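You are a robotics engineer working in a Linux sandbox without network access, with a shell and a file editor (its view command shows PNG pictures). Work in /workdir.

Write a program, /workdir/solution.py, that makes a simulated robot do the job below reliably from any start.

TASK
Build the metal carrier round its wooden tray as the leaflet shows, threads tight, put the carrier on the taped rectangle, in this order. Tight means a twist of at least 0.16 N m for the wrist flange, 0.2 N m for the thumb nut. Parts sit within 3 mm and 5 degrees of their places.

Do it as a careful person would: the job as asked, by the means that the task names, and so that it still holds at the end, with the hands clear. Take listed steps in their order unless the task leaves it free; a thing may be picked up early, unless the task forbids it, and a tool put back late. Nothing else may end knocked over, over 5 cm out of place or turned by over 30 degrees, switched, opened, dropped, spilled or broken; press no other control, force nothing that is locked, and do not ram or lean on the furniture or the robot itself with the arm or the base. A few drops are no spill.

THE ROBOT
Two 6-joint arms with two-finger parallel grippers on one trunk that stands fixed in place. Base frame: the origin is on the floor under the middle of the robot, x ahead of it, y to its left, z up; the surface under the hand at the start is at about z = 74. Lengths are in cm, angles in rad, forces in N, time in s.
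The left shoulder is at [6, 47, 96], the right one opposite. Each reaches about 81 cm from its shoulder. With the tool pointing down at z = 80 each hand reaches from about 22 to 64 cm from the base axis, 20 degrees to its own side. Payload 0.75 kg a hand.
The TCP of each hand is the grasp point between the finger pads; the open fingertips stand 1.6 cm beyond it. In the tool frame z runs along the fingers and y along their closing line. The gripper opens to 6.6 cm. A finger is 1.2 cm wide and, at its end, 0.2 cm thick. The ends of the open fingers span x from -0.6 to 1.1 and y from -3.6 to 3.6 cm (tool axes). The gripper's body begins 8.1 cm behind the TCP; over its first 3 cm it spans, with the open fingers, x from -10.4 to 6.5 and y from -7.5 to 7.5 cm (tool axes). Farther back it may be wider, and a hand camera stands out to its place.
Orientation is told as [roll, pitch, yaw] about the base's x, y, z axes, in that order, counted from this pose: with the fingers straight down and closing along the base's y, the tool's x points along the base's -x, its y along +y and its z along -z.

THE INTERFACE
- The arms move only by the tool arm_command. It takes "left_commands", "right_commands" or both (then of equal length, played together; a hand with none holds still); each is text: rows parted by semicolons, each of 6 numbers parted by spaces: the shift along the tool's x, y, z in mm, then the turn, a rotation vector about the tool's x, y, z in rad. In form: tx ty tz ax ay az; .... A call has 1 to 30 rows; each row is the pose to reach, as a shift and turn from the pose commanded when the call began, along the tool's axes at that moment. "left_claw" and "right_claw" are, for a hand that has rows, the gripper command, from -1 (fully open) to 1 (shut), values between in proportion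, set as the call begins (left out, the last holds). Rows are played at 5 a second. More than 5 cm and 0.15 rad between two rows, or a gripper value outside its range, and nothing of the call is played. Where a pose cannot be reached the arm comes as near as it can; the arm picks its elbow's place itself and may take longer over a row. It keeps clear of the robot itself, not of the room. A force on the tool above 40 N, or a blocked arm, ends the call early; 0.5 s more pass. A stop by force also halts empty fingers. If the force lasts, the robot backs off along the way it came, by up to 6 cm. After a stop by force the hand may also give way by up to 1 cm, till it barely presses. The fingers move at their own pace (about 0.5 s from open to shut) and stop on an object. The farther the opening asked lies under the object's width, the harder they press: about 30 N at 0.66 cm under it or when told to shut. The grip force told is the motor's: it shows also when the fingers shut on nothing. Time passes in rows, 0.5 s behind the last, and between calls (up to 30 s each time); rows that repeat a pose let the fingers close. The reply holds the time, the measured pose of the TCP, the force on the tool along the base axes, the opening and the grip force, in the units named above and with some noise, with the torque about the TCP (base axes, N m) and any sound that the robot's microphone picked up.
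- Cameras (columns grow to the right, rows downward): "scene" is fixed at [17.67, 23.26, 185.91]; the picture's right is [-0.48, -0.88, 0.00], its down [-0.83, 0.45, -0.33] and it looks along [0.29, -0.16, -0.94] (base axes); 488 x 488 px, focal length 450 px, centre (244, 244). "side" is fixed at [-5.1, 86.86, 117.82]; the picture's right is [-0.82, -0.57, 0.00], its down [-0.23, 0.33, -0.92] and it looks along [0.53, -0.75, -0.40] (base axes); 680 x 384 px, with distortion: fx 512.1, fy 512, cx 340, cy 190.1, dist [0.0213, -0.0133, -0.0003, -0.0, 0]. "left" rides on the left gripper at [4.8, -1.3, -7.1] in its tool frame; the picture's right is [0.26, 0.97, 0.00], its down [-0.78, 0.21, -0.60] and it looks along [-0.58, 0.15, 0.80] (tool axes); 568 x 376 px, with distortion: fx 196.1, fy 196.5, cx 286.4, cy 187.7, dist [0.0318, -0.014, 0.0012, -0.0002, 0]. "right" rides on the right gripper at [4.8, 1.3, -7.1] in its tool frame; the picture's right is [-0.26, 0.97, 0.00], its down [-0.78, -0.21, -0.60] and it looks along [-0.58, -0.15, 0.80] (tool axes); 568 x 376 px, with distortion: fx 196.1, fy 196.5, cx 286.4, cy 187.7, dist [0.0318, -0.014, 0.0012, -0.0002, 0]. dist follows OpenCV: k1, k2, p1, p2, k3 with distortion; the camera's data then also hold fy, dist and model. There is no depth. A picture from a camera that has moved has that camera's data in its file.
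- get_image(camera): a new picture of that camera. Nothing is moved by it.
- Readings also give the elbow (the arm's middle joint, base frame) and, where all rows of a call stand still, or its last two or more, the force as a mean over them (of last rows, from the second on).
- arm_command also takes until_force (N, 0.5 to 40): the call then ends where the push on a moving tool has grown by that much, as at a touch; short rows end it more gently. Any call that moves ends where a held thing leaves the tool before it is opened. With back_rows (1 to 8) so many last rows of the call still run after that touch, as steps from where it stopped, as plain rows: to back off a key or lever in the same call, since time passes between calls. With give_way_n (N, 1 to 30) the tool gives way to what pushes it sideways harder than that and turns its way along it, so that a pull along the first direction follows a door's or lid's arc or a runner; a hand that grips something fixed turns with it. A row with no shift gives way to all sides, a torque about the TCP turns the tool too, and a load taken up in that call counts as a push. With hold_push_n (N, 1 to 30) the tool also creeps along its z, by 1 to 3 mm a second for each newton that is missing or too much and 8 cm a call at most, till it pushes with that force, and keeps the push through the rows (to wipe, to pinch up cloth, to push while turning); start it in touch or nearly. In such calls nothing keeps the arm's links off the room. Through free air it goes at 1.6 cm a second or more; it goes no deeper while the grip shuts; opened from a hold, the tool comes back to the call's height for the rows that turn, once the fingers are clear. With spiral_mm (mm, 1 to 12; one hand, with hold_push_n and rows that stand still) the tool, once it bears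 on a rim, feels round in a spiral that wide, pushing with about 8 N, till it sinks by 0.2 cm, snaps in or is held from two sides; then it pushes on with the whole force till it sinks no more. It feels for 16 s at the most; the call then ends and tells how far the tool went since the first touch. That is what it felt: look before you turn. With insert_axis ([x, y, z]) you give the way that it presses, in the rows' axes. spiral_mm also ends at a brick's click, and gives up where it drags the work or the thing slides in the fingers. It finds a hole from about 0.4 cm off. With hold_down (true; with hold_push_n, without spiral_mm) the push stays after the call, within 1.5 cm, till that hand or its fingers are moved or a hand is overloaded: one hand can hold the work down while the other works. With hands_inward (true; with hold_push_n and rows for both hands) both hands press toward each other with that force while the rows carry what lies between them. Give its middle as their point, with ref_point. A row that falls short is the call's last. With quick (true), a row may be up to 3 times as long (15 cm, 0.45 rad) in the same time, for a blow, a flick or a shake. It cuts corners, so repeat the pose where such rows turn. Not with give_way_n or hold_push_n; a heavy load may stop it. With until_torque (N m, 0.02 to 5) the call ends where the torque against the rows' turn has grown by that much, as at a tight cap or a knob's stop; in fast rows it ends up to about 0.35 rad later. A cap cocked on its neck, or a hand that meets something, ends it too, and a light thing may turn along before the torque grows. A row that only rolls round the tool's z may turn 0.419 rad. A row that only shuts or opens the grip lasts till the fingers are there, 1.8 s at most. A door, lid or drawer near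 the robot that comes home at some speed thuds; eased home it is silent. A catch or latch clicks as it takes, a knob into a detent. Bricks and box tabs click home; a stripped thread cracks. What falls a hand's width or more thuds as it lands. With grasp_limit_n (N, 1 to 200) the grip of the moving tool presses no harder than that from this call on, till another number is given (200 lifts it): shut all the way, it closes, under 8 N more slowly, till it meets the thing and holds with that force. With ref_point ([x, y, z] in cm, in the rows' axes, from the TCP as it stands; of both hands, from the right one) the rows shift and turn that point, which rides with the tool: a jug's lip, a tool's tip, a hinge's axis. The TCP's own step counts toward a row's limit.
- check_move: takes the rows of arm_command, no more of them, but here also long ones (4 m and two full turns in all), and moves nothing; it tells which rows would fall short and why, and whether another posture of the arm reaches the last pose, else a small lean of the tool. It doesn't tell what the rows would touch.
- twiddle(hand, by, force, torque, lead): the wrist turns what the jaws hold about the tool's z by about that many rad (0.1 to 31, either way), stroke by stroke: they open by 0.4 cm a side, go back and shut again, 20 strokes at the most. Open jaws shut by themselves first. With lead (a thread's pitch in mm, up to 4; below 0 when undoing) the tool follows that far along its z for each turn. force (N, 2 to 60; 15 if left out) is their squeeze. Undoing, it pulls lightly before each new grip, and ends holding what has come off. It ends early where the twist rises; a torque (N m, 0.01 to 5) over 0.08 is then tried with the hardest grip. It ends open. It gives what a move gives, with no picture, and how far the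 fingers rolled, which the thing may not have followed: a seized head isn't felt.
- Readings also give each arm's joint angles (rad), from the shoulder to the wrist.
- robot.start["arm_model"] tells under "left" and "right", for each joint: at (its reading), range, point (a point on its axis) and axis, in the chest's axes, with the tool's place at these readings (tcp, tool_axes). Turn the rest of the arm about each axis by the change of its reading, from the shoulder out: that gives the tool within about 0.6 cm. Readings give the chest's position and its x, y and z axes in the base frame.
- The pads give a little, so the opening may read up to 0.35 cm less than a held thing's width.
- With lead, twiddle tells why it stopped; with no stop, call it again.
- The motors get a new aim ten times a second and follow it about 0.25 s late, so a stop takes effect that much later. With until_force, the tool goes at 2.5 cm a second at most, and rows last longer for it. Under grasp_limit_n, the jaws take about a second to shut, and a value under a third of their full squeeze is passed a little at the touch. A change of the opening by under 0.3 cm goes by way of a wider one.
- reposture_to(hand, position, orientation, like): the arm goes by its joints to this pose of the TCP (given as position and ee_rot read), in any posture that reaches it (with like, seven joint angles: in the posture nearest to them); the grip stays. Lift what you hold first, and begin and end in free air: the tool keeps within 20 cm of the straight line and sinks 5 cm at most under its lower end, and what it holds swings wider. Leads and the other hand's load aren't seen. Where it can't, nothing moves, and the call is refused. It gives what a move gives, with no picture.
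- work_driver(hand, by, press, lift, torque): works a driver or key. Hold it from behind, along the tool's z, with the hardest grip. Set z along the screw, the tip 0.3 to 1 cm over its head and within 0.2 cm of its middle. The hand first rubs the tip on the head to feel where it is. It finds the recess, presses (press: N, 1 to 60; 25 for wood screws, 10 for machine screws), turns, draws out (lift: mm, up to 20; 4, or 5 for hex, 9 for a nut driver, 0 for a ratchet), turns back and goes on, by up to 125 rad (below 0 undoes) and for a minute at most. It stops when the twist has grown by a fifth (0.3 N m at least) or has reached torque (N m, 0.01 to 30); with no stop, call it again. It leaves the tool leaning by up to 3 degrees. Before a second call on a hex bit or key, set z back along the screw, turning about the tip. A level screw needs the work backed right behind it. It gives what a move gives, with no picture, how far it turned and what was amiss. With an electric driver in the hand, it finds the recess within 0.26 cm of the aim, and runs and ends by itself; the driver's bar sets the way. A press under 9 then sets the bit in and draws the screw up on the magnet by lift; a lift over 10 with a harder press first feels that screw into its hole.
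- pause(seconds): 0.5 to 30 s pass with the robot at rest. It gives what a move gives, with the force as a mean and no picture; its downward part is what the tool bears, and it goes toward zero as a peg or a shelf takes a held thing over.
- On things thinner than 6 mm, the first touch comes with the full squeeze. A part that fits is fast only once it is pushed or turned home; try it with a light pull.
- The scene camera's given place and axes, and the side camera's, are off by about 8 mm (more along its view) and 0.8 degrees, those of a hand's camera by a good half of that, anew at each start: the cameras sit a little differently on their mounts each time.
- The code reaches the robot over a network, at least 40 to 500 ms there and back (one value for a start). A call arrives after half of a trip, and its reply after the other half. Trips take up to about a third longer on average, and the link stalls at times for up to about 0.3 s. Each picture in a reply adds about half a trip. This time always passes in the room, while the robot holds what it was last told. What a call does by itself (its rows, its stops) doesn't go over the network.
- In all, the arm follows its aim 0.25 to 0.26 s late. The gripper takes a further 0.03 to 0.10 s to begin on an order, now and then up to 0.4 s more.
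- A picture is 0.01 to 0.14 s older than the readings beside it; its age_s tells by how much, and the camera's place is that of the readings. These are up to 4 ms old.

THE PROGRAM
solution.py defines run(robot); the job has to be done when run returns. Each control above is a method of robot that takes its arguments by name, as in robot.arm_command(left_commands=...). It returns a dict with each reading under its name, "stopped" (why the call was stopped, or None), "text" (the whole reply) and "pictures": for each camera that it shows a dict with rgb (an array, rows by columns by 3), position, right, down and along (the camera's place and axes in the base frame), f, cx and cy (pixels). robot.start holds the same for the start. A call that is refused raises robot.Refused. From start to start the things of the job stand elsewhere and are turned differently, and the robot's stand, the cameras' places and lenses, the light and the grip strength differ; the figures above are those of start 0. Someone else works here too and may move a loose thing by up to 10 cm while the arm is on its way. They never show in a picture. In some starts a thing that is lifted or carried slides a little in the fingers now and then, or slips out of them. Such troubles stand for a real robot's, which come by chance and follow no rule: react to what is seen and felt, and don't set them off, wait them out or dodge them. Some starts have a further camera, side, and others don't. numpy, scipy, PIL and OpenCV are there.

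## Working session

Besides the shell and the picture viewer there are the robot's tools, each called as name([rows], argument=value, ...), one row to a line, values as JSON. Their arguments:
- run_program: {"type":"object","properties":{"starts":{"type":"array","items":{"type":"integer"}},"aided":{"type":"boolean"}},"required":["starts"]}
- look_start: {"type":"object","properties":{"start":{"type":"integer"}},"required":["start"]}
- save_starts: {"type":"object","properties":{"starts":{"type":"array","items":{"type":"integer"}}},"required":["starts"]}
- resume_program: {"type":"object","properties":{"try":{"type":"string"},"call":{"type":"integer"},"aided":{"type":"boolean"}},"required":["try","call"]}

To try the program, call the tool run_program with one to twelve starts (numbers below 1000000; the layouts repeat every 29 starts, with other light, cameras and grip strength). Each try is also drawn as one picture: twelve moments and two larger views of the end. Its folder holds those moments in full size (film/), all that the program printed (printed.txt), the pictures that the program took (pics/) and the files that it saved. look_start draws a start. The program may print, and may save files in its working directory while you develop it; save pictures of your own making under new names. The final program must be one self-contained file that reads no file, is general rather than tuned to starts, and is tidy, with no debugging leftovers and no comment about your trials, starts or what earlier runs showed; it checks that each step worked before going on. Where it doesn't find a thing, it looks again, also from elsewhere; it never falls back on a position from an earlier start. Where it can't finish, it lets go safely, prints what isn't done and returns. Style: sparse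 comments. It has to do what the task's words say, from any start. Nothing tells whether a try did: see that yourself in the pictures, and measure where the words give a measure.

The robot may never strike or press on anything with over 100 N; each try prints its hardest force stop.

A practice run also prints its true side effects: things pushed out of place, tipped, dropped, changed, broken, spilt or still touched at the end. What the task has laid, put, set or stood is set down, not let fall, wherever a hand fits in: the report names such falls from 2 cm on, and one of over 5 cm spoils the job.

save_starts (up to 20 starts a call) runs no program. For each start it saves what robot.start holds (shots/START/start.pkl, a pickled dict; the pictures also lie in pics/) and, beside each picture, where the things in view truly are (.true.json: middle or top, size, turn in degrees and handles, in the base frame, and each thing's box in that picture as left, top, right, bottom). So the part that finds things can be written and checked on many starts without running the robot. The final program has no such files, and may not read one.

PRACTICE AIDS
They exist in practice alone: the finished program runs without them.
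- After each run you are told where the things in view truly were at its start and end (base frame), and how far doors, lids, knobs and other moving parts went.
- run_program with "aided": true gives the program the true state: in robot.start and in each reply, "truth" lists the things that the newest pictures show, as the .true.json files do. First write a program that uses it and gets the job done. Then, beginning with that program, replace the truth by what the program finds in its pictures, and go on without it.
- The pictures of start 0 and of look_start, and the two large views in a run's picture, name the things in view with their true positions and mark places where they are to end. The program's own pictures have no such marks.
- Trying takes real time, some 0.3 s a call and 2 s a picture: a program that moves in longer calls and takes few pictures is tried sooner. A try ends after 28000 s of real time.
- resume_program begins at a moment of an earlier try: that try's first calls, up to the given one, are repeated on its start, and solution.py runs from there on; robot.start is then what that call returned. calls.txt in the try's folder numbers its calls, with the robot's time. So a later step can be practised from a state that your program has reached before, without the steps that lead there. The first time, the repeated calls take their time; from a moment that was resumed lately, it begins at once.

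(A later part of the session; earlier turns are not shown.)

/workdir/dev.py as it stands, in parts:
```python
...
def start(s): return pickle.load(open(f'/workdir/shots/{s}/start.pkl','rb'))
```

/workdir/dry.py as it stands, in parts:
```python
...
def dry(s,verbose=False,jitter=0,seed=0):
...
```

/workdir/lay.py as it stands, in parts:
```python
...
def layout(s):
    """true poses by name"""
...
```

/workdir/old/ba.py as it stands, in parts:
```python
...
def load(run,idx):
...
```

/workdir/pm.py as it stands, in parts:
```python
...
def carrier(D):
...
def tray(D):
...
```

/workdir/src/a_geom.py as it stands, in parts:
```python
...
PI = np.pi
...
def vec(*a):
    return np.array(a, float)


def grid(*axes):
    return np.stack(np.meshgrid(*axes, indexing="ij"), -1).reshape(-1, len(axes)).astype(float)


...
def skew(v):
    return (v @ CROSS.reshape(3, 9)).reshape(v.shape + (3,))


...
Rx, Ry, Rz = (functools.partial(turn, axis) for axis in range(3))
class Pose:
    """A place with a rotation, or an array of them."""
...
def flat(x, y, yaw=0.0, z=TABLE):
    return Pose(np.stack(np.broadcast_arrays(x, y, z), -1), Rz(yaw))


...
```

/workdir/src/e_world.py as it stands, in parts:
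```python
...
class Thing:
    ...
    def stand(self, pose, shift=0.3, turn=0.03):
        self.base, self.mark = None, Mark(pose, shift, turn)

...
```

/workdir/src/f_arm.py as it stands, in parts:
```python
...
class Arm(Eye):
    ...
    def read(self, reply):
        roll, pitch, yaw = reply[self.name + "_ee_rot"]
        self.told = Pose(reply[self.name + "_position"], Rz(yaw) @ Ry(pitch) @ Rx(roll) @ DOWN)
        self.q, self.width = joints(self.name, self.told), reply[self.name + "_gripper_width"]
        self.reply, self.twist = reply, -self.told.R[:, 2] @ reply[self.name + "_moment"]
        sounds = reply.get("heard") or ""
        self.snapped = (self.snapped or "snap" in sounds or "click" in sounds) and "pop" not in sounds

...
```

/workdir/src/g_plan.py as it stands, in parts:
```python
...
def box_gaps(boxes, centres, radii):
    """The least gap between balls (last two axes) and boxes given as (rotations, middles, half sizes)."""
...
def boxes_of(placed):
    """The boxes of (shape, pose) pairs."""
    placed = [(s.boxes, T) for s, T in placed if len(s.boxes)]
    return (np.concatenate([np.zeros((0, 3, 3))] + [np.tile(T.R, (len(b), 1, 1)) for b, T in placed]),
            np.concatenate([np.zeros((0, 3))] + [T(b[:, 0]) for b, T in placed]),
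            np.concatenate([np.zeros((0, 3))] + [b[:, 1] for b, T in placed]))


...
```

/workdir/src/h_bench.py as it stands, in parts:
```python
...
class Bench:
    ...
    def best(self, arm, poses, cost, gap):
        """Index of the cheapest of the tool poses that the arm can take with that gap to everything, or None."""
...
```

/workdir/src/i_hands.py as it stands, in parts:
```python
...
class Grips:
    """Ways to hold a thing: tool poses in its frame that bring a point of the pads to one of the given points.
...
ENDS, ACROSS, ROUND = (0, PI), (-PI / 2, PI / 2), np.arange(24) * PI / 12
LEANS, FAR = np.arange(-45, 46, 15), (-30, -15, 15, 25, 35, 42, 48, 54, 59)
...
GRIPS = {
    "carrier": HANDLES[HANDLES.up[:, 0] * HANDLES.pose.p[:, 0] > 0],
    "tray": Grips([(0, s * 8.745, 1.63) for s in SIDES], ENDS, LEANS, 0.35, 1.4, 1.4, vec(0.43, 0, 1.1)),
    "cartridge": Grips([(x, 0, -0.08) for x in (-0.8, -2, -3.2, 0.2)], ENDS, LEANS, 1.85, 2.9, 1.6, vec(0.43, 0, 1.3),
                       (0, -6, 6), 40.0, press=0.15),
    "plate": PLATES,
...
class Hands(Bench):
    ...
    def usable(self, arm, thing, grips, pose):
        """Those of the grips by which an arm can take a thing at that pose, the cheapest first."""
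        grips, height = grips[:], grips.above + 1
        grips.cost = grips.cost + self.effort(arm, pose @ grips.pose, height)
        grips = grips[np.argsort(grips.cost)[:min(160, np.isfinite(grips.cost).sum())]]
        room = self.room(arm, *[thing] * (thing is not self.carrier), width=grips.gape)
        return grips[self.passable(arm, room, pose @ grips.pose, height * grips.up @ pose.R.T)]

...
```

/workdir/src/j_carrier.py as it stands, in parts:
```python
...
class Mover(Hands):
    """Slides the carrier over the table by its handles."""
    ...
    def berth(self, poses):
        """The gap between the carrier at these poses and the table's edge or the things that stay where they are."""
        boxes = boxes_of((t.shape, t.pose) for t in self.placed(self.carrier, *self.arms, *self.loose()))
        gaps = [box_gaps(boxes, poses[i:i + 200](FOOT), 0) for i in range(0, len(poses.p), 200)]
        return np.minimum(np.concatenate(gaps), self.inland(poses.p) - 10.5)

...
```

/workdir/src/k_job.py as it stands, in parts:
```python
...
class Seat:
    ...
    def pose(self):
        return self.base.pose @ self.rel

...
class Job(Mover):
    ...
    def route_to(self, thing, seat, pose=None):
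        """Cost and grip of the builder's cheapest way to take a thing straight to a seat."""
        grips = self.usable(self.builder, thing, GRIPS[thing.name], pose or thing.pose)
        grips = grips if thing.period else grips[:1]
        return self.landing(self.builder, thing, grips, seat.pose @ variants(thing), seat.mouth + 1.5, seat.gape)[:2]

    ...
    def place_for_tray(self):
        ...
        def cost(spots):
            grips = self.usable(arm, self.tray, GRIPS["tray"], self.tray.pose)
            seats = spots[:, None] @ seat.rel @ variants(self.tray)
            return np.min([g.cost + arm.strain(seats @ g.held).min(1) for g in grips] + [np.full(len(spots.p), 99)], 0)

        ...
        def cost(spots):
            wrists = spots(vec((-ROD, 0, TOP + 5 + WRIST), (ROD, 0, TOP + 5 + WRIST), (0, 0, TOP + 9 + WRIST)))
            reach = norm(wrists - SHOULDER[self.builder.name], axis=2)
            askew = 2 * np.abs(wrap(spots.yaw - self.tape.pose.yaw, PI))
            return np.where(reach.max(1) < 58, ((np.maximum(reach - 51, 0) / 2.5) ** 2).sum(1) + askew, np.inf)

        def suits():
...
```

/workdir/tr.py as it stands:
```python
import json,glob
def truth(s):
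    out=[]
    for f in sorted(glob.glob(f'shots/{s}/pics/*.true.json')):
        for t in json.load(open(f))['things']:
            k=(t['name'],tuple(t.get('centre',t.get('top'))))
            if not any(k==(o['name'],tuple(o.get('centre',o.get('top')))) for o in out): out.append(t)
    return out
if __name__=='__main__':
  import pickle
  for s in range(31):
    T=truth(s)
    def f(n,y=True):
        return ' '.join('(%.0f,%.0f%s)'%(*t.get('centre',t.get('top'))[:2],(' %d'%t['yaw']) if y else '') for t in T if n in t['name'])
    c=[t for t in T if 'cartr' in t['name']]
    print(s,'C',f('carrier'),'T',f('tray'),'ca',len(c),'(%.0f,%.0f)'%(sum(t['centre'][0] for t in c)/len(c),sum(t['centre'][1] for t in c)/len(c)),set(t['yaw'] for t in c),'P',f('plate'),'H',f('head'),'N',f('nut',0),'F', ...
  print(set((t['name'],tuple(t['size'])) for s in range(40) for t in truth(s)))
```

```bash
cd /workdir && cat dry.py lg.sh; cat dry_all.txt | sed -e 's/L:cart[^ ]* //g' | cut -c1-250
```

```text
# kinematic dry run of the planners on the true layouts
from dev import *
import lay,ba,traceback
from lay import layout,panel,put,uv
def dry(s,verbose=False,jitter=0,seed=0):
    st=start(s); L=layout(s); log_=[]; rs=np.random.default_rng(seed)
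    class R: start=st; Refused=ValueError
    B=Job(R()); rect=L['rectangle'][0]; x,y=rect.p[:2]
    B.table=vec((x-15.3,y-31),(x+55.5,y-31),(x+55.5,y+97),(x-15.3,y+97))
    cnt={}
    for t in B.things:
        if t.name in L:
            T=L[t.name][cnt.get(t.name,0)]; cnt[t.name]=cnt.get(t.name,0)+1
            if t.name=='pad' and T.R[1,0]>0: T=T@Pose(R=Rz(PI))
            t.stand(T)
    B.leaflet.stand(flat(x+36,y+30,0))
    if jitter:
        t=B.loose()[rs.integers(6)]; sp=B.free_spots(t); d=norm(sp.p-t.pose.p,axis=1); sp=sp[(d<10)&(d>4)]
        if len(sp.p): t.stand(sp[rs.integers(len(sp.p))])
    stat=dict(rows=0,maxs=0)
    for a in B.arms:
        a.cov=a.cov*1e-3
        a.learn=lambda:None
        def play(aims,opening=None,a=a,**o):
            stat['rows']+=len(aims.p)+2.5; a.aim=aims[-1]
            if opening is not None: a.width=opening if opening>0 else a.pending
            return True
        def follow(legs,step=3.2,free=True,a=a,f=a.follow,**o):
            assert all(np.isfinite(l).all() for l in legs); f(legs,step,False); a.q=legs[-1][-1]; stat['maxs']=max(stat['maxs'],stretch(a.name,chain(a.name,np.vstack(legs))[0]).max()); return True
        a.play=play; a.follow=follow
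    def come_to(arm,thing,grip,f=B.come_to):
        arm.pending=grip.width; R=grip.held.R
        log_.append('%s:%s%s%s'%(arm.name[0].upper(),thing.name[:4],'/%d'%round(np.degrees(np.arcsin(R[2,0]))) if abs(R[2,0])>.01 else '','s%d'%round(np.degrees(grip.skew))+('e%.0f'%abs(grip.pose(grip.pad)[1])) if grip.skew and thing.name!='carrier' else '')+'(%.0f)'%grip.cost); f(arm,thing,grip)
    B.come_to=come_to; B.picture=lambda e:None; B.spot=B.measure=lambda *a,**k:True; B.review=lambda:None; B.confirm=lambda t:True
    B.screw=B.tighten=lambda *a:None; B.click=lambda a:True; B.prepare=lambda:None; B.feel=lambda *a:None
    shots=[]; trails=[]
    def snap(n):
        im=panel(rect,[(t.name,t.pose) for t in B.placed()],'%d %s'%(s,n))
        for T in trails: put(im,*T,col=(0,0,255),fill=False)
        trails.clear(); shots.append(im)
    def sd(arm,target,f=B.set_down): trails.append((B.holding(arm).name,target)); f(arm,target)
    B.set_down=sd
    def rec(tr): log_.append('!'+str(tr)); raise tr
    B.recover=rec
    t0=time.process_time()
    try:
        for n,f in B.steps():
            f(); log_.append('|')
            if n=='room for building': log_.append('S2(%.0f,%.0f,%.0f)'%(*B.carrier.pose.p[:2],np.degrees(B.carrier.pose.yaw)))
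            if n in('room for building','the couplers'): snap(n)
    except Exception as e:
        log_.append('FAIL '+n+' '+repr(e)); snap('fail')
        if not isinstance(e,Trouble) or verbose: traceback.print_exc()
    print(s,'cpu %.0f t %.0f maxs %.1f'%(time.process_time()-t0,stat['rows']*.2,stat['maxs']),' '.join(log_).replace('| |','|'),flush=True)
    return shots,B
if __name__=='__main__':
    from multiprocessing import Pool
    S=[int(a) for a in sys.argv[1:]] or range(29)
    def one(s): return dry(s,len(S)==1)[0]
    with Pool(2) as P: out=P.map(one,S,1)
    mont([i for o in out for i in (o+o)[:2]],4 if len(S)<15 else 6,'v/a.png',1 if len(S)<15 else .8)
#!/bin/bash
# lg.sh RUN START [level] [from call] [to call]
f=runs/$(printf %03d $((10#$1)))_start$2/log.txt; pat='\] \*'; [ "$3" = 2 ] && pat='\] (\*|  [a-z<])'; [ "$3" = 3 ] && pat='\]'
grep -E "^\[[0-9]+ .*$pat" $f | grep -vE "> stops so far[^|]*$" | awk -v a=${4:-0} -v b=${5:-99999} '{n=substr($1,2)+0; if(n>=a&&n<=b)print}' | sed -E 's/ +/ /g; s/\[ /[/g; s/ \]/]/g; s/74\.0[01] //g; s/ t0\.[0-2]\)/)/g; s/fit pic //' | cut -c1-${W:-190}
0 cpu 4 t 38 maxs 57.4 | L:tray/45(1) | !the carrier has no free way FAIL room for building Trouble('the carrier has no free way')
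1 cpu 8 t 697 maxs 58.4 | L:tray/15(0) | L:carr/-15(1) | S2(42,21,66) | L:plat/30(3) L:plat/-30s-18e2(11) | R:head/15(0) L:head/-15(0) | R:nut/-15(0) L:nut(0) R:nut/15(0) L:nut(0) | L:flan/25(0) L:flan(0) | L:coup(0) L:coup/35(1) L:coup(0) | R:carr/1
2 cpu 8 t 601 maxs 57.5 | L:tray/15(0) | L:nut(0) L:carr/-15(1) | S2(41,23,-97) | L:plat(1) L:plat/15(2) | R:head/15(0) L:head/-15(0) | L:nut(0) R:nut/-15(0) L:nut(0) | L:flan/35(2) L:flan(0) | L:coup(0) !the coupler cannot be brought to its place FA
3 cpu 6 t 726 maxs 57.6 | L:tray/30(1) | L:nut(0) R:carr/15(2) | S2(39,15,-124) | L:plat(1) L:plat/-15(1) | R:head(0) L:head/-30(1) | L:nut(0) R:nut/42(2) L:nut(1) | L:flan/42(3) L:flan(0) | L:coup/-30(1) L:coup(0) R:coup/-15(0) L:coup(0) | R:carr/30
4 cpu 8 t 686 maxs 58.5 | L:tray(0) | R:head(0) L:carr(1) | S2(41,24,-90) | L:plat/15(1) L:plat/45(5) | L:head/-30(1) | L:nut/-30(1) L:nut(0) R:nut/-15(0) L:nut(0) | L:flan/35(1) L:flan(0) | L:coup(2) R:coup/-30(1) L:coup(0) | R:carr/-15(2) |
5 cpu 8 t 37 maxs 56.5 | L:tray/45(1) | !there is no place to build the carrier FAIL room for building Trouble('there is no place to build the carrier')
6 cpu 11 t 731 maxs 58.3 | L:tray/30(2) | L:nut(0) L:coup/-15(0) L:carr(1) | S2(35,9,33) | L:plat/-15(1) L:plat/30(2) | R:head(0) L:head/-30(2) | L:nut(0) R:nut(0) L:nut(2) | L:flan/42(3) L:flan(0) | L:coup/15(0) L:coup(0) R:coup/-30(1) L:coup(2) | R
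7 cpu 8 t 704 maxs 58.7 | L:tray/30(1) | L:flan/15(0) L:coup/42(3) R:carr(1) | S2(40,15,37) | L:plat(1) L:plat/-15(2) | R:head/-30(2) L:head/-30(1) | L:nut(2) R:nut(0) L:nut(0) | L:flan(0) | L:coup(0) L:coup/25(1) L:coup(0) | R:carr/30(2) |
8 cpu 10 t 699 maxs 57.7 | L:tray/-30(2) | L:carr(1) | S2(36,18,91) | L:plat(2) L:plats12e2(9) | R:head(0) L:head/-15(0) | L:nut/-30(1) L:nut(0) R:nut(0) L:nut(0) | L:flan(1) | L:coup/-30(1) L:coup(0) R:coup/25(0) L:coup(0) | R:carr(1) |
9 cpu 12 t 819 maxs 59.0 | L:tray/-45(2) | L:coup/48(4) R:carr(1) | S2(44,13,-134) | L:plat/-15(1) L:plat/-30(4) | R:head/-15(1) L:head/-45(3) | L:nut/15(0) L:nut(0) R:nut(0) L:nut/-15(0) L:nut(0) | L:flan/42(2) L:flan(0) | L:coup/15(0) L:coup(0) R:c
10 cpu 11 t 744 maxs 58.3 | L:nut/-30(1) R:carr/30(1) | L:tray/15(0) | L:coup(0) L:nut/15(0) L:coup/25(1) R:carr/30(1) | S2(40,13,47) | L:plat(1) L:plat/-15(3) | R:head/15(0) L:head/-45(2) | L:nut(0) L:nut(1) | L:flan/42(2) L:flan(0) | L:coup(0) L:co
11 cpu 12 t 725 maxs 59.0 | L:tray/15(1) | L:nut/35(2) R:carr/15(1) | S2(35,10,-105) | L:plat/15(1) L:plat/30(2) | R:head(0) L:head/-30(1) | L:nut(0) R:nut/35(1) L:nut(2) | L:flan/42(2) L:flan(0) | L:coup/35(2) L:coup(0) R:coup/35(2) L:coup(1) | R:ca
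12 cpu 10 t 717 maxs 56.3 | L:tray/-15(0) | L:nut/15(0) R:carr(1) | S2(37,17,-100) | L:plat(1) L:plat/15(1) | R:head(1) L:head/-15(0) | L:nut(0) R:nut(0) L:nut(0) | L:flan/-30(1) L:flan(0) | L:coup/25(0) L:coup(0) R:coup/35(1) L:coup(0) | R:carr/15(1
13 cpu 5 t 40 maxs 56.8 | L:tray/30(1) | !there is no place to build the carrier FAIL room for building Trouble('there is no place to build the carrier')
15 cpu 2 t 0 maxs 0.0 | !there is no place to build the carrier FAIL room for the tray Trouble('there is no place to build the carrier')
14 cpu 10 t 678 maxs 57.2 | L:tray/30(1) | L:carr(1) | S2(36,17,-101) | L:plat(1) L:plat/15(1) | R:head(0) L:head/-15(0) | R:nut(0) L:nut(0) R:nut/25(0) L:nut(0) | L:flan/-15(0) L:flan(0) | L:coup(0) L:coup/25(0) L:coup(0) | R:carr/15(1) |
16 cpu 10 t 719 maxs 57.4 | L:tray/30(2) | R:carr/15(1) | S2(36,15,-108) | L:plat(1) L:plat(1) | R:head/15(1) L:head/-30(1) | L:nut/42(2) L:nut(0) R:nut(0) L:nut(0) | L:flan/25(1) L:flan(0) | L:coup/35(1) L:coup(0) R:coup/-30(1) L:coup(0) | R:carr/15
17 cpu 8 t 752 maxs 58.2 | L:tray(0) | L:nut(0) L:carr/-15(2) | S2(42,24,81) | L:plat/30(2) L:plat/30s-12e2(9) | R:head/15(5) L:head/-15(0) | L:nut(0) R:nut/-15(0) L:nut(0) | L:flan/42(3) L:flan(0) | L:coup/25(1) L:coup(0) L:coup/25(0) L:coup(0) | R:
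18 cpu 7 t 687 maxs 57.5 | L:tray/45(2) | L:coup(0) R:carr(1) | S2(41,15,43) | L:plat/-30(2) L:plat/45(4) | R:head/15(0) L:head/30(1) | R:nut(0) L:nut(0) R:nut(0) L:nut(0) | L:flan/42(4) L:flan(0) | L:coup(0) L:coup(0) | R:carr(1) |
19 cpu 4 t 158 maxs 56.2 | L:flan/-15(0) L:nut/35(1) R:coup/-30(1) R:carr/15(1) | L:tray/30(1) | !there is no place to build the carrier FAIL room for building Trouble('there is no place to build the carrier')
20 cpu 8 t 626 maxs 58.0 | L:tray/15(0) | L:nut(0) R:carr(1) | S2(41,18,-117) | L:plat/-15(1) L:plat/30(2) | R:head/-45(3) L:head/-15(1) | L:nut(0) R:nut/-15(0) L:nut(0) | L:flan/35(1) L:flan(0) | L:coup/25(0) L:coup(0) !the coupler cannot be brought
21 cpu 11 t 798 maxs 58.4 | L:nut/-30(1) R:carr/-15(2) | L:tray/-30(1) | R:carr/-15(2) | S2(39,9,-133) | L:plat/-15(1) L:plat/-30(2) | R:head(0) L:head/45(3) | L:nut(0) R:nut(0) L:nut/-30(1) L:nut(0) | L:flan/42(3) L:flan(0) | L:coup/42(4) L:coup(0) 
22 cpu 8 t 712 maxs 57.6 | L:tray(0) | L:carr(1) | S2(41,22,84) | L:plat/30(2) L:plat/30s-12e2(10) | R:head/-30(1) L:head/-15(0) | R:nut/15(0) L:nut(0) R:nut/-15(0) L:nut(0) | L:flan/25(0) L:flan(0) | L:coup/35(3) L:coup(0) L:coup/35(1) L:coup(0) | R
23 cpu 10 t 736 maxs 57.4 | L:tray/15(0) | R:carr/15(1) | S2(40,15,-119) | L:plats-18e2(10) L:plat/-15s29e2(15) | R:head(0) L:head/-30(1) | R:nut/15(0) L:nut(0) R:nut/15(0) L:nut(0) | R:flan/-30(1) L:flan(1) | L:coup/-15(0) L:coup(0) R:coup/35(1) L:c
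24 cpu 10 t 719 maxs 58.0 | L:tray/30(2) | L:nut/-15(0) R:carr/15(1) | S2(39,13,-133) | L:plat/-15(1) L:plat/45(4) | R:head/15(1) L:head/-30(1) | L:nut(0) R:nut/-15(0) L:nut(1) | R:flan/42(2) L:flan(1) | L:coup/-30(2) L:coup(0) L:coup/35(2) L:coup(0)
26 cpu 6 t 480 maxs 57.5 | L:tray/30(1) | L:coup(0) R:carr/15(1) | S2(36,13,-133) | L:plat(1) L:plat(1) | R:head(0) L:head/-30(1) | R:nut/15(0) L:nut(0) !the nut cannot be brought to its place FAIL the thumb nuts Trouble('the nut cannot be brought to
25 cpu 9 t 611 maxs 57.8 | L:tray/15(0) | L:nut(0) L:carr(1) | S2(41,16,52) | L:plat(1) L:plat/-15(1) | R:head(0) L:head/-30(2) | L:nut(0) L:nut(0) | L:flan(0) | L:coup(0) L:coup/25(1) L:coup(0) | R:carr(2) |
27 cpu 10 t 707 maxs 57.1 | L:tray/15(0) | L:carr(1) | S2(37,19,-85) | L:plat(1) L:plat(1) | R:head(0) L:head/15(0) | L:nut(0) R:nut(0) L:nut(0) | R:flan/-30(1) L:flan(0) | L:coup/25(1) L:coup(0) R:coup/42(2) L:coup(0) | R:carr(1) |
28 cpu 10 t 723 maxs 57.1 | L:tray(0) | L:carr(1) | S2(35,18,-93) | L:plat(1) L:plat/15(1) | R:head/15(1) L:head/-15(0) | R:nut(0) L:nut(0) R:nut(0) L:nut(0) | L:flan/42(3) L:flan(0) | L:coup/-15(0) L:coup(0) L:coup/35(1) L:coup(0) | R:carr/15(1) |
```

```bash
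cd /workdir && cp -r src old/src_014 && python dry.py 0 5 13 15 19 2 20 26 2>&1 | sed -e 's/L:cart[^ ]* //g' | cut -c1-330; cat lay.py | head -40
```

```text
0 cpu 4 t 38 maxs 57.4 | L:tray/45(1) | !the carrier has no free way FAIL room for building Trouble('the carrier has no free way')
13 cpu 5 t 39 maxs 54.7 | L:tray/30(1) | !there is no place to build the carrier FAIL room for building Trouble('there is no place to build the carrier')
15 cpu 2 t 0 maxs 0.0 | !there is no place to build the carrier FAIL room for the tray Trouble('there is no place to build the carrier')
5 cpu 9 t 36 maxs 56.5 | L:tray/45(1) | !there is no place to build the carrier FAIL room for building Trouble('there is no place to build the carrier')
19 cpu 4 t 157 maxs 57.7 | L:flan/-15(0) L:nut/35(1) R:coup/-30(1) R:carr/15(1) | L:tray/30(1) | !there is no place to build the carrier FAIL room for building Trouble('there is no place to build the carrier')
2 cpu 10 t 595 maxs 57.7 | L:tray/15(0) | L:nut(0) L:carr/-15(1) | S2(41,23,-97) | L:plat(1) L:plat/15(2) | R:head/15(0) L:head/-15(0) | L:nut(0) R:nut/-15(0) L:nut(0) | L:flan/35(2) L:flan(0) | L:coup(0) !the coupler cannot be brought to its place FAIL the couplers Trouble('the coupler cannot be brought to its place')
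20 cpu 8 t 626 maxs 57.2 | L:tray/15(0) | L:nut(0) R:carr(1) | S2(41,18,-117) | L:plat/-15(1) L:plat/30(2) | R:head/-45(3) L:head/-15(1) | L:nut(0) R:nut/-15(0) L:nut(0) | L:flan/35(1) L:flan(0) | L:coup/25(0) L:coup(0) !the coupler cannot be brought to its place FAIL the couplers Trouble('the coupler cannot be brought to its pl
26 cpu 6 t 475 maxs 58.5 | L:tray/30(1) | L:coup(0) R:carr/15(1) | S2(36,13,-133) | L:plat(1) L:plat(1) | R:head(0) L:head/-30(1) | R:nut/15(0) L:nut(0) !the nut cannot be brought to its place FAIL the thumb nuts Trouble('the nut cannot be brought to its place')
from dev import *
from tr import truth
import ba
def layout(s):
    """true poses by name"""
    T=truth(s); L={}
    def g(n): return [t for t in T if n in t['name']]
    L['carrier']=[tpose(t) for t in g('carrier')]; L['tray']=[tpose(t) for t in g('tray')]; L['head']=[tpose(t) for t in g('head')]
    L['nut']=[tpose(t) for t in g('nut')]; L['flange']=[tpose(t) for t in g('flange')]; L['coupler']=[tpose(t) for t in g('coupler')]
    L['rectangle']=[tpose(t) for t in g('rectangle')]
    c=np.array([t['centre'] for t in g('cartridge')]); 
    if len(c)==5:
        d=c[-1]-c[0]; L['pad']=[flat(*c.mean(0)[:2],np.arctan2(d[1],d[0])+PI/2)]
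    p=g('plate')
    if len(p)==2: L['rack']=[flat(*np.mean([t['centre'] for t in p],0)[:2],np.radians(p[0]['yaw']))]
    return L
COL=dict(carrier=(160,160,160),tray=(60,140,200),head=(0,0,0),nut=(0,160,255),flange=(200,0,200),coupler=(255,0,0),pad=(70,70,70),rack=(30,80,120))
K=2.6
def uv(p): return np.stack([(72-p[...,1])*K,(92-p[...,0])*K],-1)
def panel(rect,items,label=''):
    im=np.full((int(90*K),int(150*K),3),255,np.uint8)
    if rect is not None:
        x,y=rect.p[:2]; cv2.fillPoly(im,[uv(vec((x-15.5,y-31),(x+55.5,y-31),(x+55.5,y+97),(x-15.5,y+97))).astype(np.int32)],(215,240,215))
        cv2.polylines(im,[uv(rect(oblong(16.5,12.5,0))).astype(np.int32)],True,(0,200,220),2)
    for s in SHOULDER.values():
        for r in (52,68): cv2.circle(im,tuple(uv(s).astype(int)),int(r*K),(150,150,255) if r==52 else (220,200,200),1,cv2.LINE_AA)
    for n,T in items: put(im,n,T)
    cv2.putText(im,str(label),(3,16),0,.55,(0,0,0),1,cv2.LINE_AA)
    return im
def put(im,n,T,col=None,fill=True):
    if n not in COL: return
    for m,h in ba.SH(n).boxes:
        q=(uv(T(m+oblong(h[0],h[1],0)))*8).astype(np.int32)
        cv2.fillPoly(im,[q],col or COL[n],cv2.LINE_AA,3) if fill else cv2.polylines(im,[q],True,col or COL[n],1,cv2.LINE_AA,3)
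    if n=='carrier': cv2.circle(im,tuple(uv(T(vec(0,-10,0))).astype(int)),3,(0,0,255),-1)
if __name__=='__main__':
    ims=[]
    for s in range(29):
        L=layout(s); ims.append(panel(L['rectangle'][0] if L['rectangle'] else None,[(n,T) for n in L for T in L[n]],s))
    mont(ims,4)
```

View /workdir/v/a.png

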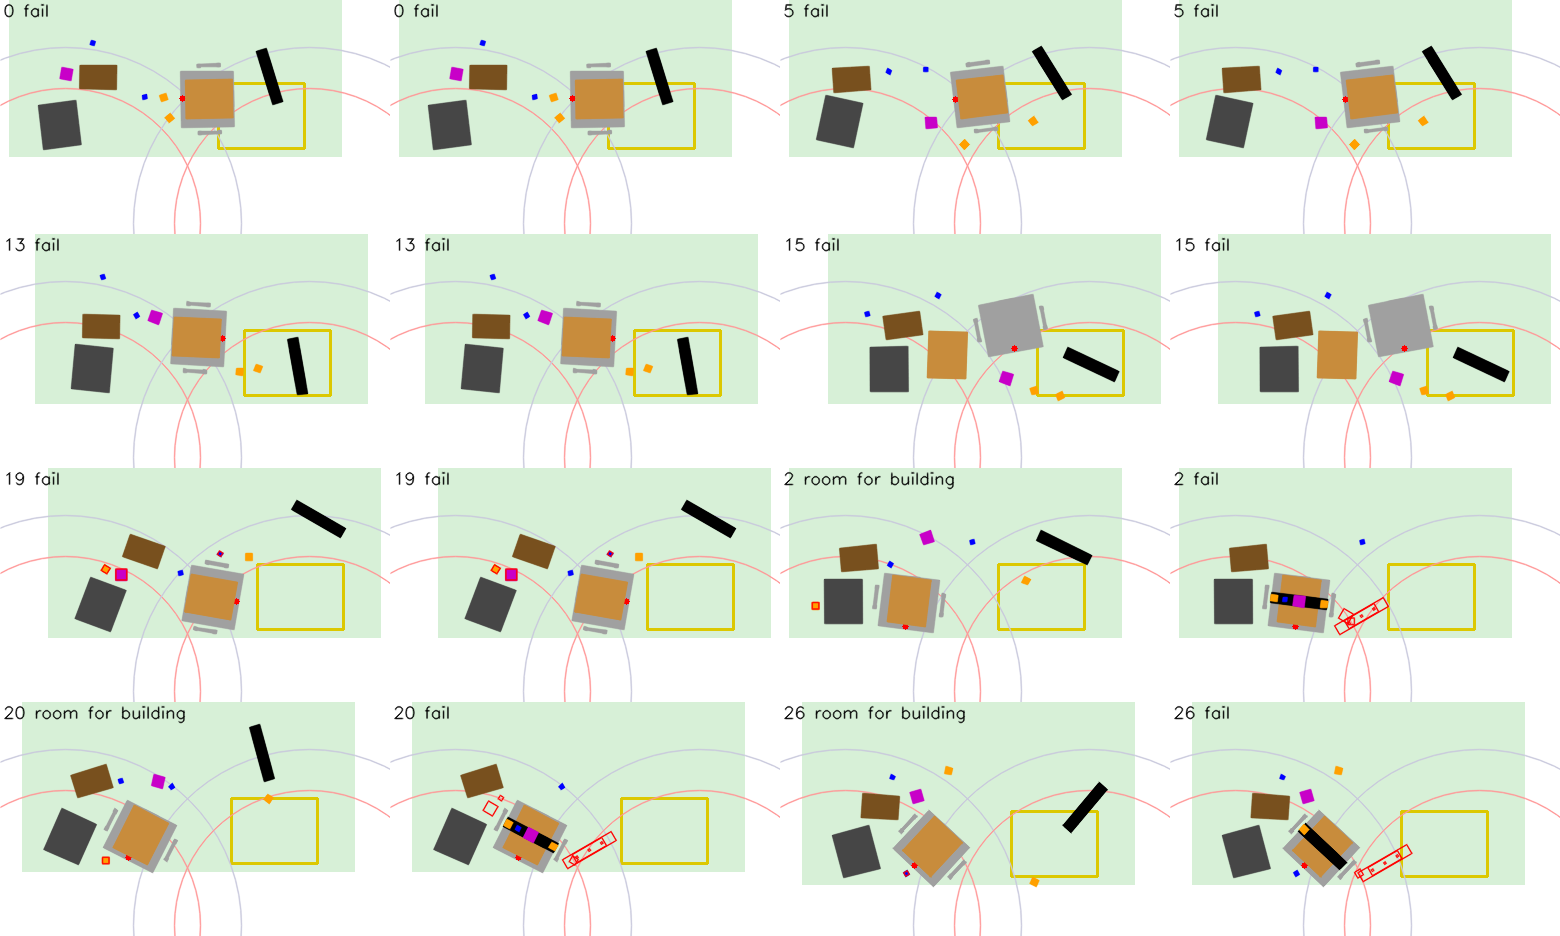

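```bash
cd /workdir && cat > t1.py <<'E'
from dry import *
import dry as dr
def hook():
    f=Mover.station
    def station(self,cost,suits):
        oc=self.course; n=[0,0]
        def course(goal,tries=1):
            r=oc(goal,tries); n[r is None]+=1
            if r is None and sum(n)<8: print('  nocourse',goal.p[:2],round(np.degrees(goal.yaw)),self.berth(goal[None]).round(1),self.berth(self.carrier.pose[None]).round(1))
            return r
        self.course=course
        def s():
            p=self.carrier.pose; r=suits()
            why=[bool(self.route_to(t,se)[1]) for t,se in zip(self.cartridges,self.grooves)],[[round(float(self.route_to(t,se)[0]),0) for t in self.plates] for se in self.slots]
            if sum(n)<14: print('  ',p.p[:2],round(np.degrees(p.yaw)),bool(r),''.join(str(int(x)) for x in why[0]),why[1])
            return r
        try: return f(self,cost,s)
        finally: print(' courses ok/none',n); del self.course
    Mover.station=station
hook()
for s in map(int,sys.argv[1:]): dry(s)
E
python t1.py 5 13 19 15 0 2>&1 | cut -c1-200
```

```text
   [45.5 24. ] -113 False 11110 [[1.0, 8.0], [1.0, 8.0]]
   [45.5 24. ] -128 False 11110 [[1.0, 8.0], [1.0, 8.0]]
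   [45.5 24. ] -98 False 11110 [[1.0, 8.0], [1.0, 8.0]]
   [45.5 21. ] -128 False 11110 [[1.0, 8.0], [1.0, 8.0]]
   [45.5 21. ] -113 False 11110 [[1.0, 8.0], [1.0, 8.0]]
   [45.5 24. ] 82 False 11110 [[1.0, 8.0], [1.0, 8.0]]
   [48.5 24. ] -113 False 11110 [[1.0, 8.0], [1.0, 8.0]]
   [44.  25.5] 97 False 11110 [[1.0, 8.0], [1.0, 8.0]]
   [44.  25.5] -83 False 11110 [[1.0, 8.0], [1.0, 8.0]]
   [44. 18.] -128 False 11110 [[1.0, 8.0], [1.0, 8.0]]
   [48.5 24. ] -128 False 11110 [[1.0, 8.0], [1.0, 8.0]]
   [44. 21.] -98 False 11110 [[1.0, 8.0], [1.0, 8.0]]
   [44. 21.] 82 False 11110 [[1.0, 8.0], [1.0, 8.0]]
 courses ok/none [60, 0]
5 cpu 22 t 36 maxs 56.5 | L:tray/45(1) | !there is no place to build the carrier FAIL room for building Trouble('there is no place to build the carrier')
   [39.5 13.5] 42 False 11110 [[1.0, 2.0], [1.0, 2.0]]
   [39.5 13.5] 27 False 11110 [[1.0, 2.0], [1.0, 2.0]]
   [39.5 13.5] 72 False 11110 [[1.0, 2.0], [1.0, 2.0]]
   [39.5 13.5] -108 False 11110 [[1.0, 2.0], [1.0, 2.0]]
   [39.5 15. ] 12 False 11110 [[1.0, 2.0], [1.0, 2.0]]
   [39.5 10.5] 42 False 11110 [[1.0, 2.0], [1.0, 2.0]]
   [39.5 18. ] -3 False 11110 [[1.0, 2.0], [1.0, 2.0]]
   [42.5 13.5] 42 False 11110 [[1.0, 2.0], [1.0, 2.0]]
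   [39.5 13.5] 87 False 11110 [[1.0, 2.0], [1.0, 2.0]]
   [39.5 13.5] -93 False 11110 [[1.0, 2.0], [1.0, 2.0]]
   [39.5 10.5] 27 False 11110 [[1.0, 2.0], [1.0, 2.0]]
   [39.5 15. ] -3 False 11110 [[1.0, 2.0], [1.0, 2.0]]
   [42.5 13.5] 27 False 11110 [[1.0, 2.0], [1.0, 2.0]]
 courses ok/none [23, 0]
13 cpu 10 t 39 maxs 55.9 | L:tray/30(1) | !there is no place to build the carrier FAIL room for building Trouble('there is no place to build the carrier')
   [42.5 -9. ] -10 True 11111 [[9.0, 15.0], [inf, inf]]
 courses ok/none [1, 0]
  nocourse [39.5  7.5] 50 [1.7] [4.8]
 courses ok/none [0, 1]
19 cpu 4 t 178 maxs 55.4 | L:flan/-15(0) L:nut/35(1) R:nut/-30(1) R:coup/-30(1) R:carr/15(1) | L:tray/30(1) | !there is no place to build the carrier FAIL room for building Trouble('there is no place 
 courses ok/none [0, 0]
15 cpu 1 t 0 maxs 0.0 | !there is no place to build the carrier FAIL room for the tray Trouble('there is no place to build the carrier')
  nocourse [45.5 25.5] -89 [2.5] [9.]
  nocourse [44.  25.5] -104 [1.3] [9.]
   [44.  25.5] 91 True 11111 [[2.0, 9.0], [2.0, 9.0]]
 courses ok/none [1, 2]
0 cpu 9 t 708 maxs 57.9 | L:tray/45(1) | L:nut/-15(0) L:nut/25(1) L:coup/-15(0) L:carr/15(3) | S2(44,26,91) L:cart(0) L:cart(0) L:cart/-15(0) L:cart(0) L:cart(0) | L:plat/15(2) L:plat/15s-12e2(9) | R:
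```

```bash
cd /workdir && grep -n "def peaks" -A14 src/d_vision.py; cat > t2.py <<'E'
from dry import *
def mk(s):
    st=start(s); L=layout(s)
    class R: start=st; Refused=ValueError
    B=Job(R()); rect=L['rectangle'][0]; x,y=rect.p[:2]
    B.table=vec((x-15.3,y-31),(x+55.5,y-31),(x+55.5,y+97),(x-15.3,y+97)); cnt={}
    for t in B.things:
        if t.name in L:
            T=L[t.name][cnt.get(t.name,0)]; cnt[t.name]=cnt.get(t.name,0)+1
            if t.name=='pad' and T.R[1,0]>0: T=T@Pose(R=Rz(PI))
            t.stand(T)
    B.leaflet.stand(flat(x+36,y+30,0)); return B
if __name__=='__main__':
  for s in range(29):
    B=mk(s); arm=B.left; out=[]
    for c in B.cartridges:
        room=B.room(arm,c,width=2.9); best=[]
        for sk in (0,6,12,18):
            G=Grips([(x, 0, -0.08) for x in (-0.8, -2, -3.2, 0.2)], ENDS, LEANS, 1.85, 2.9, 1.6, vec(0.43, 0, 1.3),(-sk,sk))
            u=B.usable(arm,c,G,c.pose); best.append(len(u.cost))
        if best[0]<8: out.append((B.cartridges.index(c),best,round(float(min(box_gaps(boxes_of([(p.shape,p.pose)]),c.pose(vec((-3,0,9),(0,0,9))),0) for p in B.plates)),1)))
    print(s,out,'tray',len(B.usable(arm,B.tray,GRIPS['tray'],B.tray.pose).cost))
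E
python t2.py | grep -v "\[\] tray [1-9][0-9]"
```

```text
142:def peaks(points, scores, apart, count):
143-    """Indices of the best scores that lie apart from each other."""
144-    out, scores = [], scores.copy()
145-    while len(out) < count and scores.max() > -np.inf:
146-        out.append(scores.argmax())
147-        scores[np.abs(points - points[out[-1]]).max(1) < apart] = -np.inf
148-    return out
149-
150-
151-def rough_poses(view, E, spots, rel, root):
152-    """Searches the poses that root allows, from coarse to fine; gives the best few, in units of root."""
153-    E = E[::1 + len(E) // 140]
154-    P, _, n, w = normals(view, E, rel)
155-    J = slopes(view, P, n, rel.p) @ root
156-    power, axes = np.linalg.eigh(2 * J.T @ (J * w[:, None]) / w.sum())
5 [(4, [2, 2, 2, 0], 5.8)] tray 24
13 [(4, [2, 4, 4, 2], 6.5)] tray 20
```

```bash
cd /workdir && cat > t3.py <<'E'
from t2 import *
B=mk(15); arm=B.left; seat=B.tray_seat
print(B.carrier.pose.p,B.carrier.pose.yaw,B.tray.pose.p,B.berth(B.carrier.pose[None]),B.table)
def station(cost,suits):
    now=B.carrier.pose
    spots = flat(*grid(np.arange(26, 66, 1.5), np.arange(-45, 46, 1.5), now.yaw + np.arange(-7, 8) * PI / 12).T)
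    c=cost(spots); print(len(c),(c<99).sum(),(c<6).sum())
    g=B.berth(spots); ok=g>1.2; print(ok.sum(),np.sort(c[ok])[:10],spots.p[ok][np.argsort(c[ok])[:5]])
    raise SystemExit
B.station=station; B.place_for_tray()
E
python t3.py
```

```text
[ 57.587 -16.466  74.   ] -1.3788101090755203 [45.7  7.8 74. ] [3.374] [[ 27.2 -74.5]
 [ 98.  -74.5]
 [ 98.   53.5]
 [ 27.2  53.5]]
24705 15242 14998
5518 [1.537 1.96  2.392 2.493 2.493 2.503 2.746 3.    3.013 3.017] [[ 39.5 -10.5  74. ]
 [ 41.  -10.5  74. ]
 [ 39.5 -15.   74. ]
 [ 39.5 -12.   74. ]
 [ 39.5 -12.   74. ]]
```

```bash
cd /workdir && ls runs/014_start16/ | head -30; cat runs/014_start16/printed.txt | tail -8 | cut -c1-400; cat cl.py; for s in 16 12 6 4; do echo == $s; grep -n "slipped\|left the tool" runs/014_start$s/log.txt | cut -c1-260; done
```

```text
calls.txt
data.pkl
film
film.png
log.txt
pics
printed.txt
snap0067.pkl
snap0104.pkl
snap0125.pkl
snap0155.pkl
snap0273.pkl
snap0371.pkl
solution.py
  File "solution.py", line 2304, in recover
    self.find(thing)
    ~~~~~~~~~^^^^^^^
  File "solution.py", line 1592, in find
    raise Trouble(f"the {thing.name} is nowhere to be seen")
<run_path>.Trouble: the cartridge is nowhere to be seen

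[371 684s p123] real 1065 cpu 58
# cl.py RUN START from to : calls with width, force, position
import sys,pickle,numpy as np
d=pickle.load(open('/workdir/runs/%03d_start%s/data.pkl'%(int(sys.argv[1]),sys.argv[2]),'rb'))
for i in range(int(sys.argv[3]),int(sys.argv[4])+1):
    k,a,r=d['calls'][i-1]
    if k=='get_image': print(i,'pic',a['camera']); continue
    h='left' if 'left_commands' in a else 'right'
    rows=a[h+'_commands'].split(';'); last=np.array(rows[-1].split(),float)
    print(i,'%.1f'%r['time'],h[0],len(rows),np.round(last[:3]).astype(int),{k.replace(h+'_',''):round(v,2) for k,v in a.items() if 'commands' not in k} or '',np.round(r[h+'_position'],1),'w%.2f g%.0f'%(r[h+'_gripper_width'],r[h+'_finger_force']),np.round(r[h+'_force']).astype(int),(r['stopped'] or '')[:70],r.get('heard') or '')
== 16
335:[273 499s p81]   <arm_command> heard: thud | stopped in row 12 (left hand): the held thing left the tool; the commanded pose is now the measured one
336:[273 499s p81] * TROUBLE the cartridge has slipped out check_hold<go<travel<bring<install<persist
404:    raise Trouble(f"the {thing.name} has slipped out")
405:<run_path>.Trouble: the cartridge has slipped out
== 12
200:[217 437s p77]   <arm_command> stopped in row 10 (left hand): the held thing left the tool; the commanded pose is now the measured one
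201:[217 437s p77] * TROUBLE the cartridge has slipped out check_hold<take<fetch<install<persist
275:    raise Trouble(f"the {thing.name} has slipped out")
276:<run_path>.Trouble: the cartridge has slipped out
== 6
426:[248 509s p74] * TROUBLE the cartridge has slipped out check_hold<sight<align<insert<install<persist
559:    raise Trouble(f"the {thing.name} has slipped out")
560:<run_path>.Trouble: the cartridge has slipped out
== 4
366:[306 562s p84]   <arm_command> stopped in row 11 (left hand): the held thing left the tool; the commanded pose is now the measured one
367:[307 563s p84] * TROUBLE the plate has slipped out check_hold<take<fetch<install<persist
429:    raise Trouble(f"the {thing.name} has slipped out")
430:<run_path>.Trouble: the plate has slipped out
```

```bash
cd /workdir && python cl.py 14 16 266 274; echo; python cl.py 14 12 212 218; echo; python cl.py 14 6 238 248; echo; python cl.py 14 4 301 307; python - <<'E'
import pickle
for s,ns in ((16,(270,273,275)),(6,(240,243,246,247,248))):
    d=pickle.load(open('/workdir/runs/014_start%d/data.pkl'%s,'rb'))
    for n in ns:
        r=d['calls'][n-1][2]
        print(s,n,[(t['centre'],t['yaw'],t.get('tilt')) for t in r.get('truth',[]) if 'cartr' in t['name']])
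E
```

```text
266 pic left
267 487.3 l 3 [0 7 8]  [32.9 43.8 78.1] w2.77 g0 [-8  0  4]  
268 489.1 l 5 [-1 -5 17]  [33.  43.8 76.7] w2.76 g0 [1 0 8]  
269 490.2 l 2 [0 3 0]  [33.  43.8 76.7] w2.80 g2 [-11   2  14]  
270 492.0 l 5 [ 1  2 -5] {'grasp_limit_n': 200, 'claw': 1.0} [33.  43.8 76.7] w1.86 g33 [-1  0  0]  
271 494.8 l 10 [  3   3 -43]  [33.  44.  80.5] w1.86 g33 [-2  2 -9]  
272 pic left
273 498.9 l 30 [-177  130 -205]  [40.3 35.2 97.6] w0.01 g26 [ 3 -2  4] stopped in row 12 (left hand): the held thing left the tool; the comma thud
274 500.3 l 3 [ 0  1 -8] {'claw': 0.58} [40.3 35.3 97.5] w1.39 g0 [ 1  0 -3]  

212 pic left
213 429.0 l 2 [-1 -1  8]  [38.6 43.  78.2] w2.92 g0 [4 0 5]  
214 430.7 l 5 [ 1 -1 16]  [38.6 43.  76.7] w2.91 g0 [-1  0 10]  
215 431.9 l 2 [-1  2 -1]  [38.6 43.  76.7] w2.89 g0 [-4  2 10]  
216 433.7 l 5 [ 0  3 -7] {'grasp_limit_n': 200, 'claw': 1.0} [38.7 42.9 76.8] w1.77 g28 [-1  0 -1]  
217 436.8 l 10 [  2   8 -45]  [38.8 42.9 80.8] w0.00 g22 [3 0 1] stopped in row 10 (left hand): the held thing left the tool; the comma 
218 438.2 l 3 [ 0  5 -6] {'claw': 0.58} [38.8 43.  80.8] w1.40 g0 [ 3 -1 -4]  

238 pic left
239 491.7 l 15 [  59 -184   21]  [31.2 32.5 79.2] w2.78 g0 [ 8 -7 -5]  
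240 pic left
241 494.0 l 3 [-3  0 16]  [31.2 32.4 78.1] w2.78 g0 [-2  2  4]  
242 495.2 l 2 [ 1 -1 -3]  [31.1 32.5 78.2] w2.78 g0 [ 0 -1 -3]  
243 497.0 l 5 [ 0 -4 21]  [31.  32.5 76.7] w2.78 g0 [ 4 -2  8]  
244 498.3 l 2 [-1  3 -1]  [31.  32.5 76.7] w2.81 g1 [ 0  0 13]  
245 500.1 l 5 [ 0  2 -6] {'grasp_limit_n': 200, 'claw': 1.0} [31.  32.5 76.7] w1.74 g33 [ 0  1 -1]  
246 502.9 l 10 [  2   3 -44]  [30.9 32.6 80.5] w1.74 g33 [-1  2 -9]  
247 pic left
248 508.7 l 21 [-163   31   -7]  [30.7 16.  81.2] w0.03 g25 [-7 11  2]  

301 pic left
302 552.9 l 3 [-2  1 10]  [64.  46.9 92.2] w2.25 g0 [5 2 5]  
303 554.0 l 2 [-3  3  1]  [63.8 46.8 91.7] w2.25 g0 [-8 -2  1]  
304 555.8 l 6 [-11  -1  20]  [63.9 46.9 89.5] w2.25 g0 [4 1 5]  
305 558.6 l 8 [  6  -3 -12] {'grasp_limit_n': 8, 'claw': 1.0} [63.9 47.  89.5] w0.38 g8 [-5  0  0]  
306 561.5 l 11 [ 27  -4 -48]  [63.9 47.1 93.8] w0.02 g25 [1 1 1] stopped in row 11 (left hand): the held thing left the tool; the comma 
307 563.2 l 5 [ 11  -3 -19] {'grasp_limit_n': 200, 'claw': 1.0} [64.1 47.2 94.2] w0.02 g26 [-5 -1 -6]  
16 270 [([29.2, 41.6, 75.4], -8.0, 91), ([32.4, 41.0, 75.4], -10.0, 91), ([34.4, 14.4, 75.7], 157.0, 91), ([31.0, 15.7, 75.7], 162.0, 91), ([27.7, 17.1, 75.7], -19.0, 91)]
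16 273 [([29.2, 41.6, 75.4], -8.0, 91), ([39.8, 42.5, 75.4], -7.0, 90), ([34.4, 14.4, 75.7], 157.0, 91), ([31.0, 15.7, 75.7], 162.0, 91), ([27.7, 17.1, 75.7], -19.0, 91)]
16 275 [([29.2, 41.6, 75.4], -8.0, 91), ([39.8, 42.5, 75.4], -7.0, 90), ([34.4, 14.4, 75.7], 157.0, 91), ([31.0, 15.7, 75.7], 162.0, 91), ([27.7, 17.1, 75.7], -19.0, 91)]
6 240 [([30.8, 32.7, 75.4], -1.0, 91), ([35.5, 6.9, 75.7], -52.0, 91), ([31.5, 12.5, 75.7], -52.0, 91), ([33.5, 9.6, 75.7], 128.0, 91), ([37.5, 4.0, 75.7], 128.0, 91)]
6 243 [([30.8, 32.7, 75.4], -1.0, 91), ([35.5, 6.9, 75.7], -52.0, 91), ([31.5, 12.5, 75.7], -52.0, 91), ([33.5, 9.6, 75.7], 128.0, 91), ([37.5, 4.0, 75.7], 128.0, 91)]
6 246 [([30.7, 32.8, 79.2], -1.0, 91), ([35.5, 6.9, 75.7], -52.0, 91), ([31.5, 12.5, 75.7], -52.0, 91), ([33.5, 9.6, 75.7], 128.0, 91), ([37.5, 4.0, 75.7], 128.0, 91)]
6 247 [([30.7, 32.8, 79.2], -1.0, 91), ([35.5, 6.9, 75.7], -52.0, 91), ([31.5, 12.5, 75.7], -52.0, 91), ([33.5, 9.6, 75.7], 128.0, 91), ([37.5, 4.0, 75.7], 128.0, 91)]
6 248 [([30.3, 15.5, 76.4], 122.0, 85), ([35.5, 6.9, 75.7], -52.0, 91), ([31.5, 12.5, 75.7], -52.0, 91), ([33.5, 9.6, 75.7], 128.0, 91), ([37.5, 4.0, 75.7], 128.0, 91)]
```

```bash
cd /workdir && python - <<'E'
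import pickle,glob,re,numpy as np
for f in sorted(glob.glob('runs/014_start*/')):
    d=pickle.load(open(f+'data.pkl','rb')); L=open(f+'log.txt').read().split('\n')
    out=[]
    for l in L:
        m=re.match(r'\[(\d+) .*\* take (\w+) cartridge.*lean(-?\d+) skew(-?\d+)',l)
        if m:
            n=int(m[1])
            for j in range(n,min(n+25,len(d['calls']))):
                k,a,r=d['calls'][j]
                if a.get('left_claw')==1.0:
                    r2=d['calls'][j+1][2]; p=np.array(r['left_position'])
                    T=[t for t in r['truth'] if 'cartr' in t['name']]
                    out.append('%.2f/%.2f g%.0f l%s'%(r['left_gripper_width'],r2['left_gripper_width'],r['left_finger_force'],m[3])); break
    print(f[9:-1],' | '.join(out))
E
grep -h "taken" runs/014_start{6,12,16}/log.txt | grep -v "\[.*|" | cut -c1-150 | head -20
```

```text
start1 1.72/1.72 g34 l0 | 1.81/1.80 g33 l0 | 1.73/1.73 g33 l-15 | 1.84/1.84 g33 l0 | 1.77/1.77 g34 l0
start10 1.72/1.72 g33 l0 | 1.77/1.77 g33 l0 | 1.73/1.73 g32 l-15 | 1.78/1.78 g33 l0 | 2.06/2.14 g0 l0
start11 1.74/1.74 g30 l0 | 1.83/1.83 g30 l0 | 1.78/1.78 g30 l-15 | 1.77/1.77 g30 l0 | 1.86/1.86 g31 l15
start12 1.73/1.73 g28 l0 | 1.77/0.00 g28 l0
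start14 1.71/1.71 g33 l0 | 1.77/1.77 g33 l0 | 1.73/1.73 g33 l-15 | 1.74/1.74 g34 l-15 | 1.73/1.73 g33 l-15
start16 1.73/1.73 g33 l0 | 1.74/1.74 g33 l0 | 1.80/1.79 g33 l0 | 1.73/1.73 g33 l-15 | 1.86/1.86 g33 l0
start3 1.82/1.82 g33 l0 | 1.78/1.78 g33 l0 | 1.70/1.70 g33 l-15 | 1.77/1.77 g33 l0 | 1.70/1.70 g33 l15
start4 1.79/1.79 g33 l0 | 1.79/1.79 g33 l0 | 1.76/1.76 g33 l-15 | 1.83/1.83 g32 l0 | 1.71/1.71 g33 l0
start6 1.78/1.78 g33 l0 | 1.80/1.80 g33 l0 | 1.70/1.70 g33 l-15 | 1.77/1.77 g33 l0 | 1.74/1.74 g33 l0
start7 2.31/2.33 g0 l0 | 1.74/1.74 g26 l0 | 1.82/1.82 g26 l0 | 1.74/1.74 g26 l-15 | 1.78/1.78 g26 l0 | 1.76/1.83 g26 l0
start8 
start9 1.70/1.70 g33 l0 | 1.80/1.80 g33 l0 | 1.75/1.75 g33 l-15 | 1.81/1.81 g33 l0 | 1.77/1.77 g33 l15
[105 230s p37]   taken w2.43 F[-1.  3. -7.] inhand [0.08 0.02 0.05] T[14.79 15.95  4.9 ] y73 t1
[124 267s p42]   taken w1.49 F[-1.  0. -6.] inhand [ 0.22  0.01 -0.02] T[ 4.9  12.56  5.7 ] y-89 t1
[155 329s p50]   taken w1.78 F[-1.  1. -9.] inhand [0.1  0.03 0.15] T[21.82 11.63  5.1 ] y-37 t91
[179 376s p56]   taken w1.80 F[-2.  0. -8.] inhand [-0.04  0.05  0.12] T[13.97 18.19  5.3 ] y-37 t91
[201 420s p62]   taken w1.70 F[-2.  2. -8.] inhand [0.09 0.07 0.18] T[19.24 13.87  5.2 ] y-37 t91
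[224 465s p68]   taken w1.77 F[-3.  2. -9.] inhand [-0.05  0.05  0.12] T[16.59 16.17  5.1 ] y-38 t90
[247 503s p74]   taken w1.74 F[-1.  2. -9.] inhand [0.03 0.05 0.11] T[11.38 20.58  5.2 ] y-37 t91
[163 332s p64]   taken w2.47 F[ 0.  0. -8.] inhand [ 0.05  0.   -0.04] T[ -9.76 -14.7    4.5 ] y149 t0
[194 395s p72]   taken w1.73 F[ -0.   1. -10.] inhand [-0.11  0.01  0.15] T[-25.87   2.19   5.1 ] y100 t90
    r=f(B,arm,thing,grip,*a,**k); say('  taken',ff(arm),'inhand',mm(thing.rel.minus(grip.held.inv)) if thing.period and thing.name!='cartridge' else n
[135 275s p47]   taken w1.73 F[-2.  1. -9.] inhand [0.01 0.04 0.11] T[-26.07  -1.89   5.  ] y102 t91
[169 326s p55]   taken w1.74 F[-1.  2. -2.] inhand [0.06 0.09 0.36] T[-0.03 -6.46  5.5 ] y96 t91
[201 376s p63]   taken w1.79 F[ -2.   0. -10.] inhand [-0.17  0.05  0.13] T[-25.42  -4.53   5.1 ] y101 t91
[224 419s p69]   taken w1.73 F[ -2.   0. -10.] inhand [-0.05 -0.01  0.17] T[-24.93  -7.64   5.1 ] y100 t91
[272 495s p81]   taken w1.86 F[-2.  2. -9.] inhand [-0.09  0.03  0.07] T[-24.3  -10.82   5.2 ] y101 t91
```

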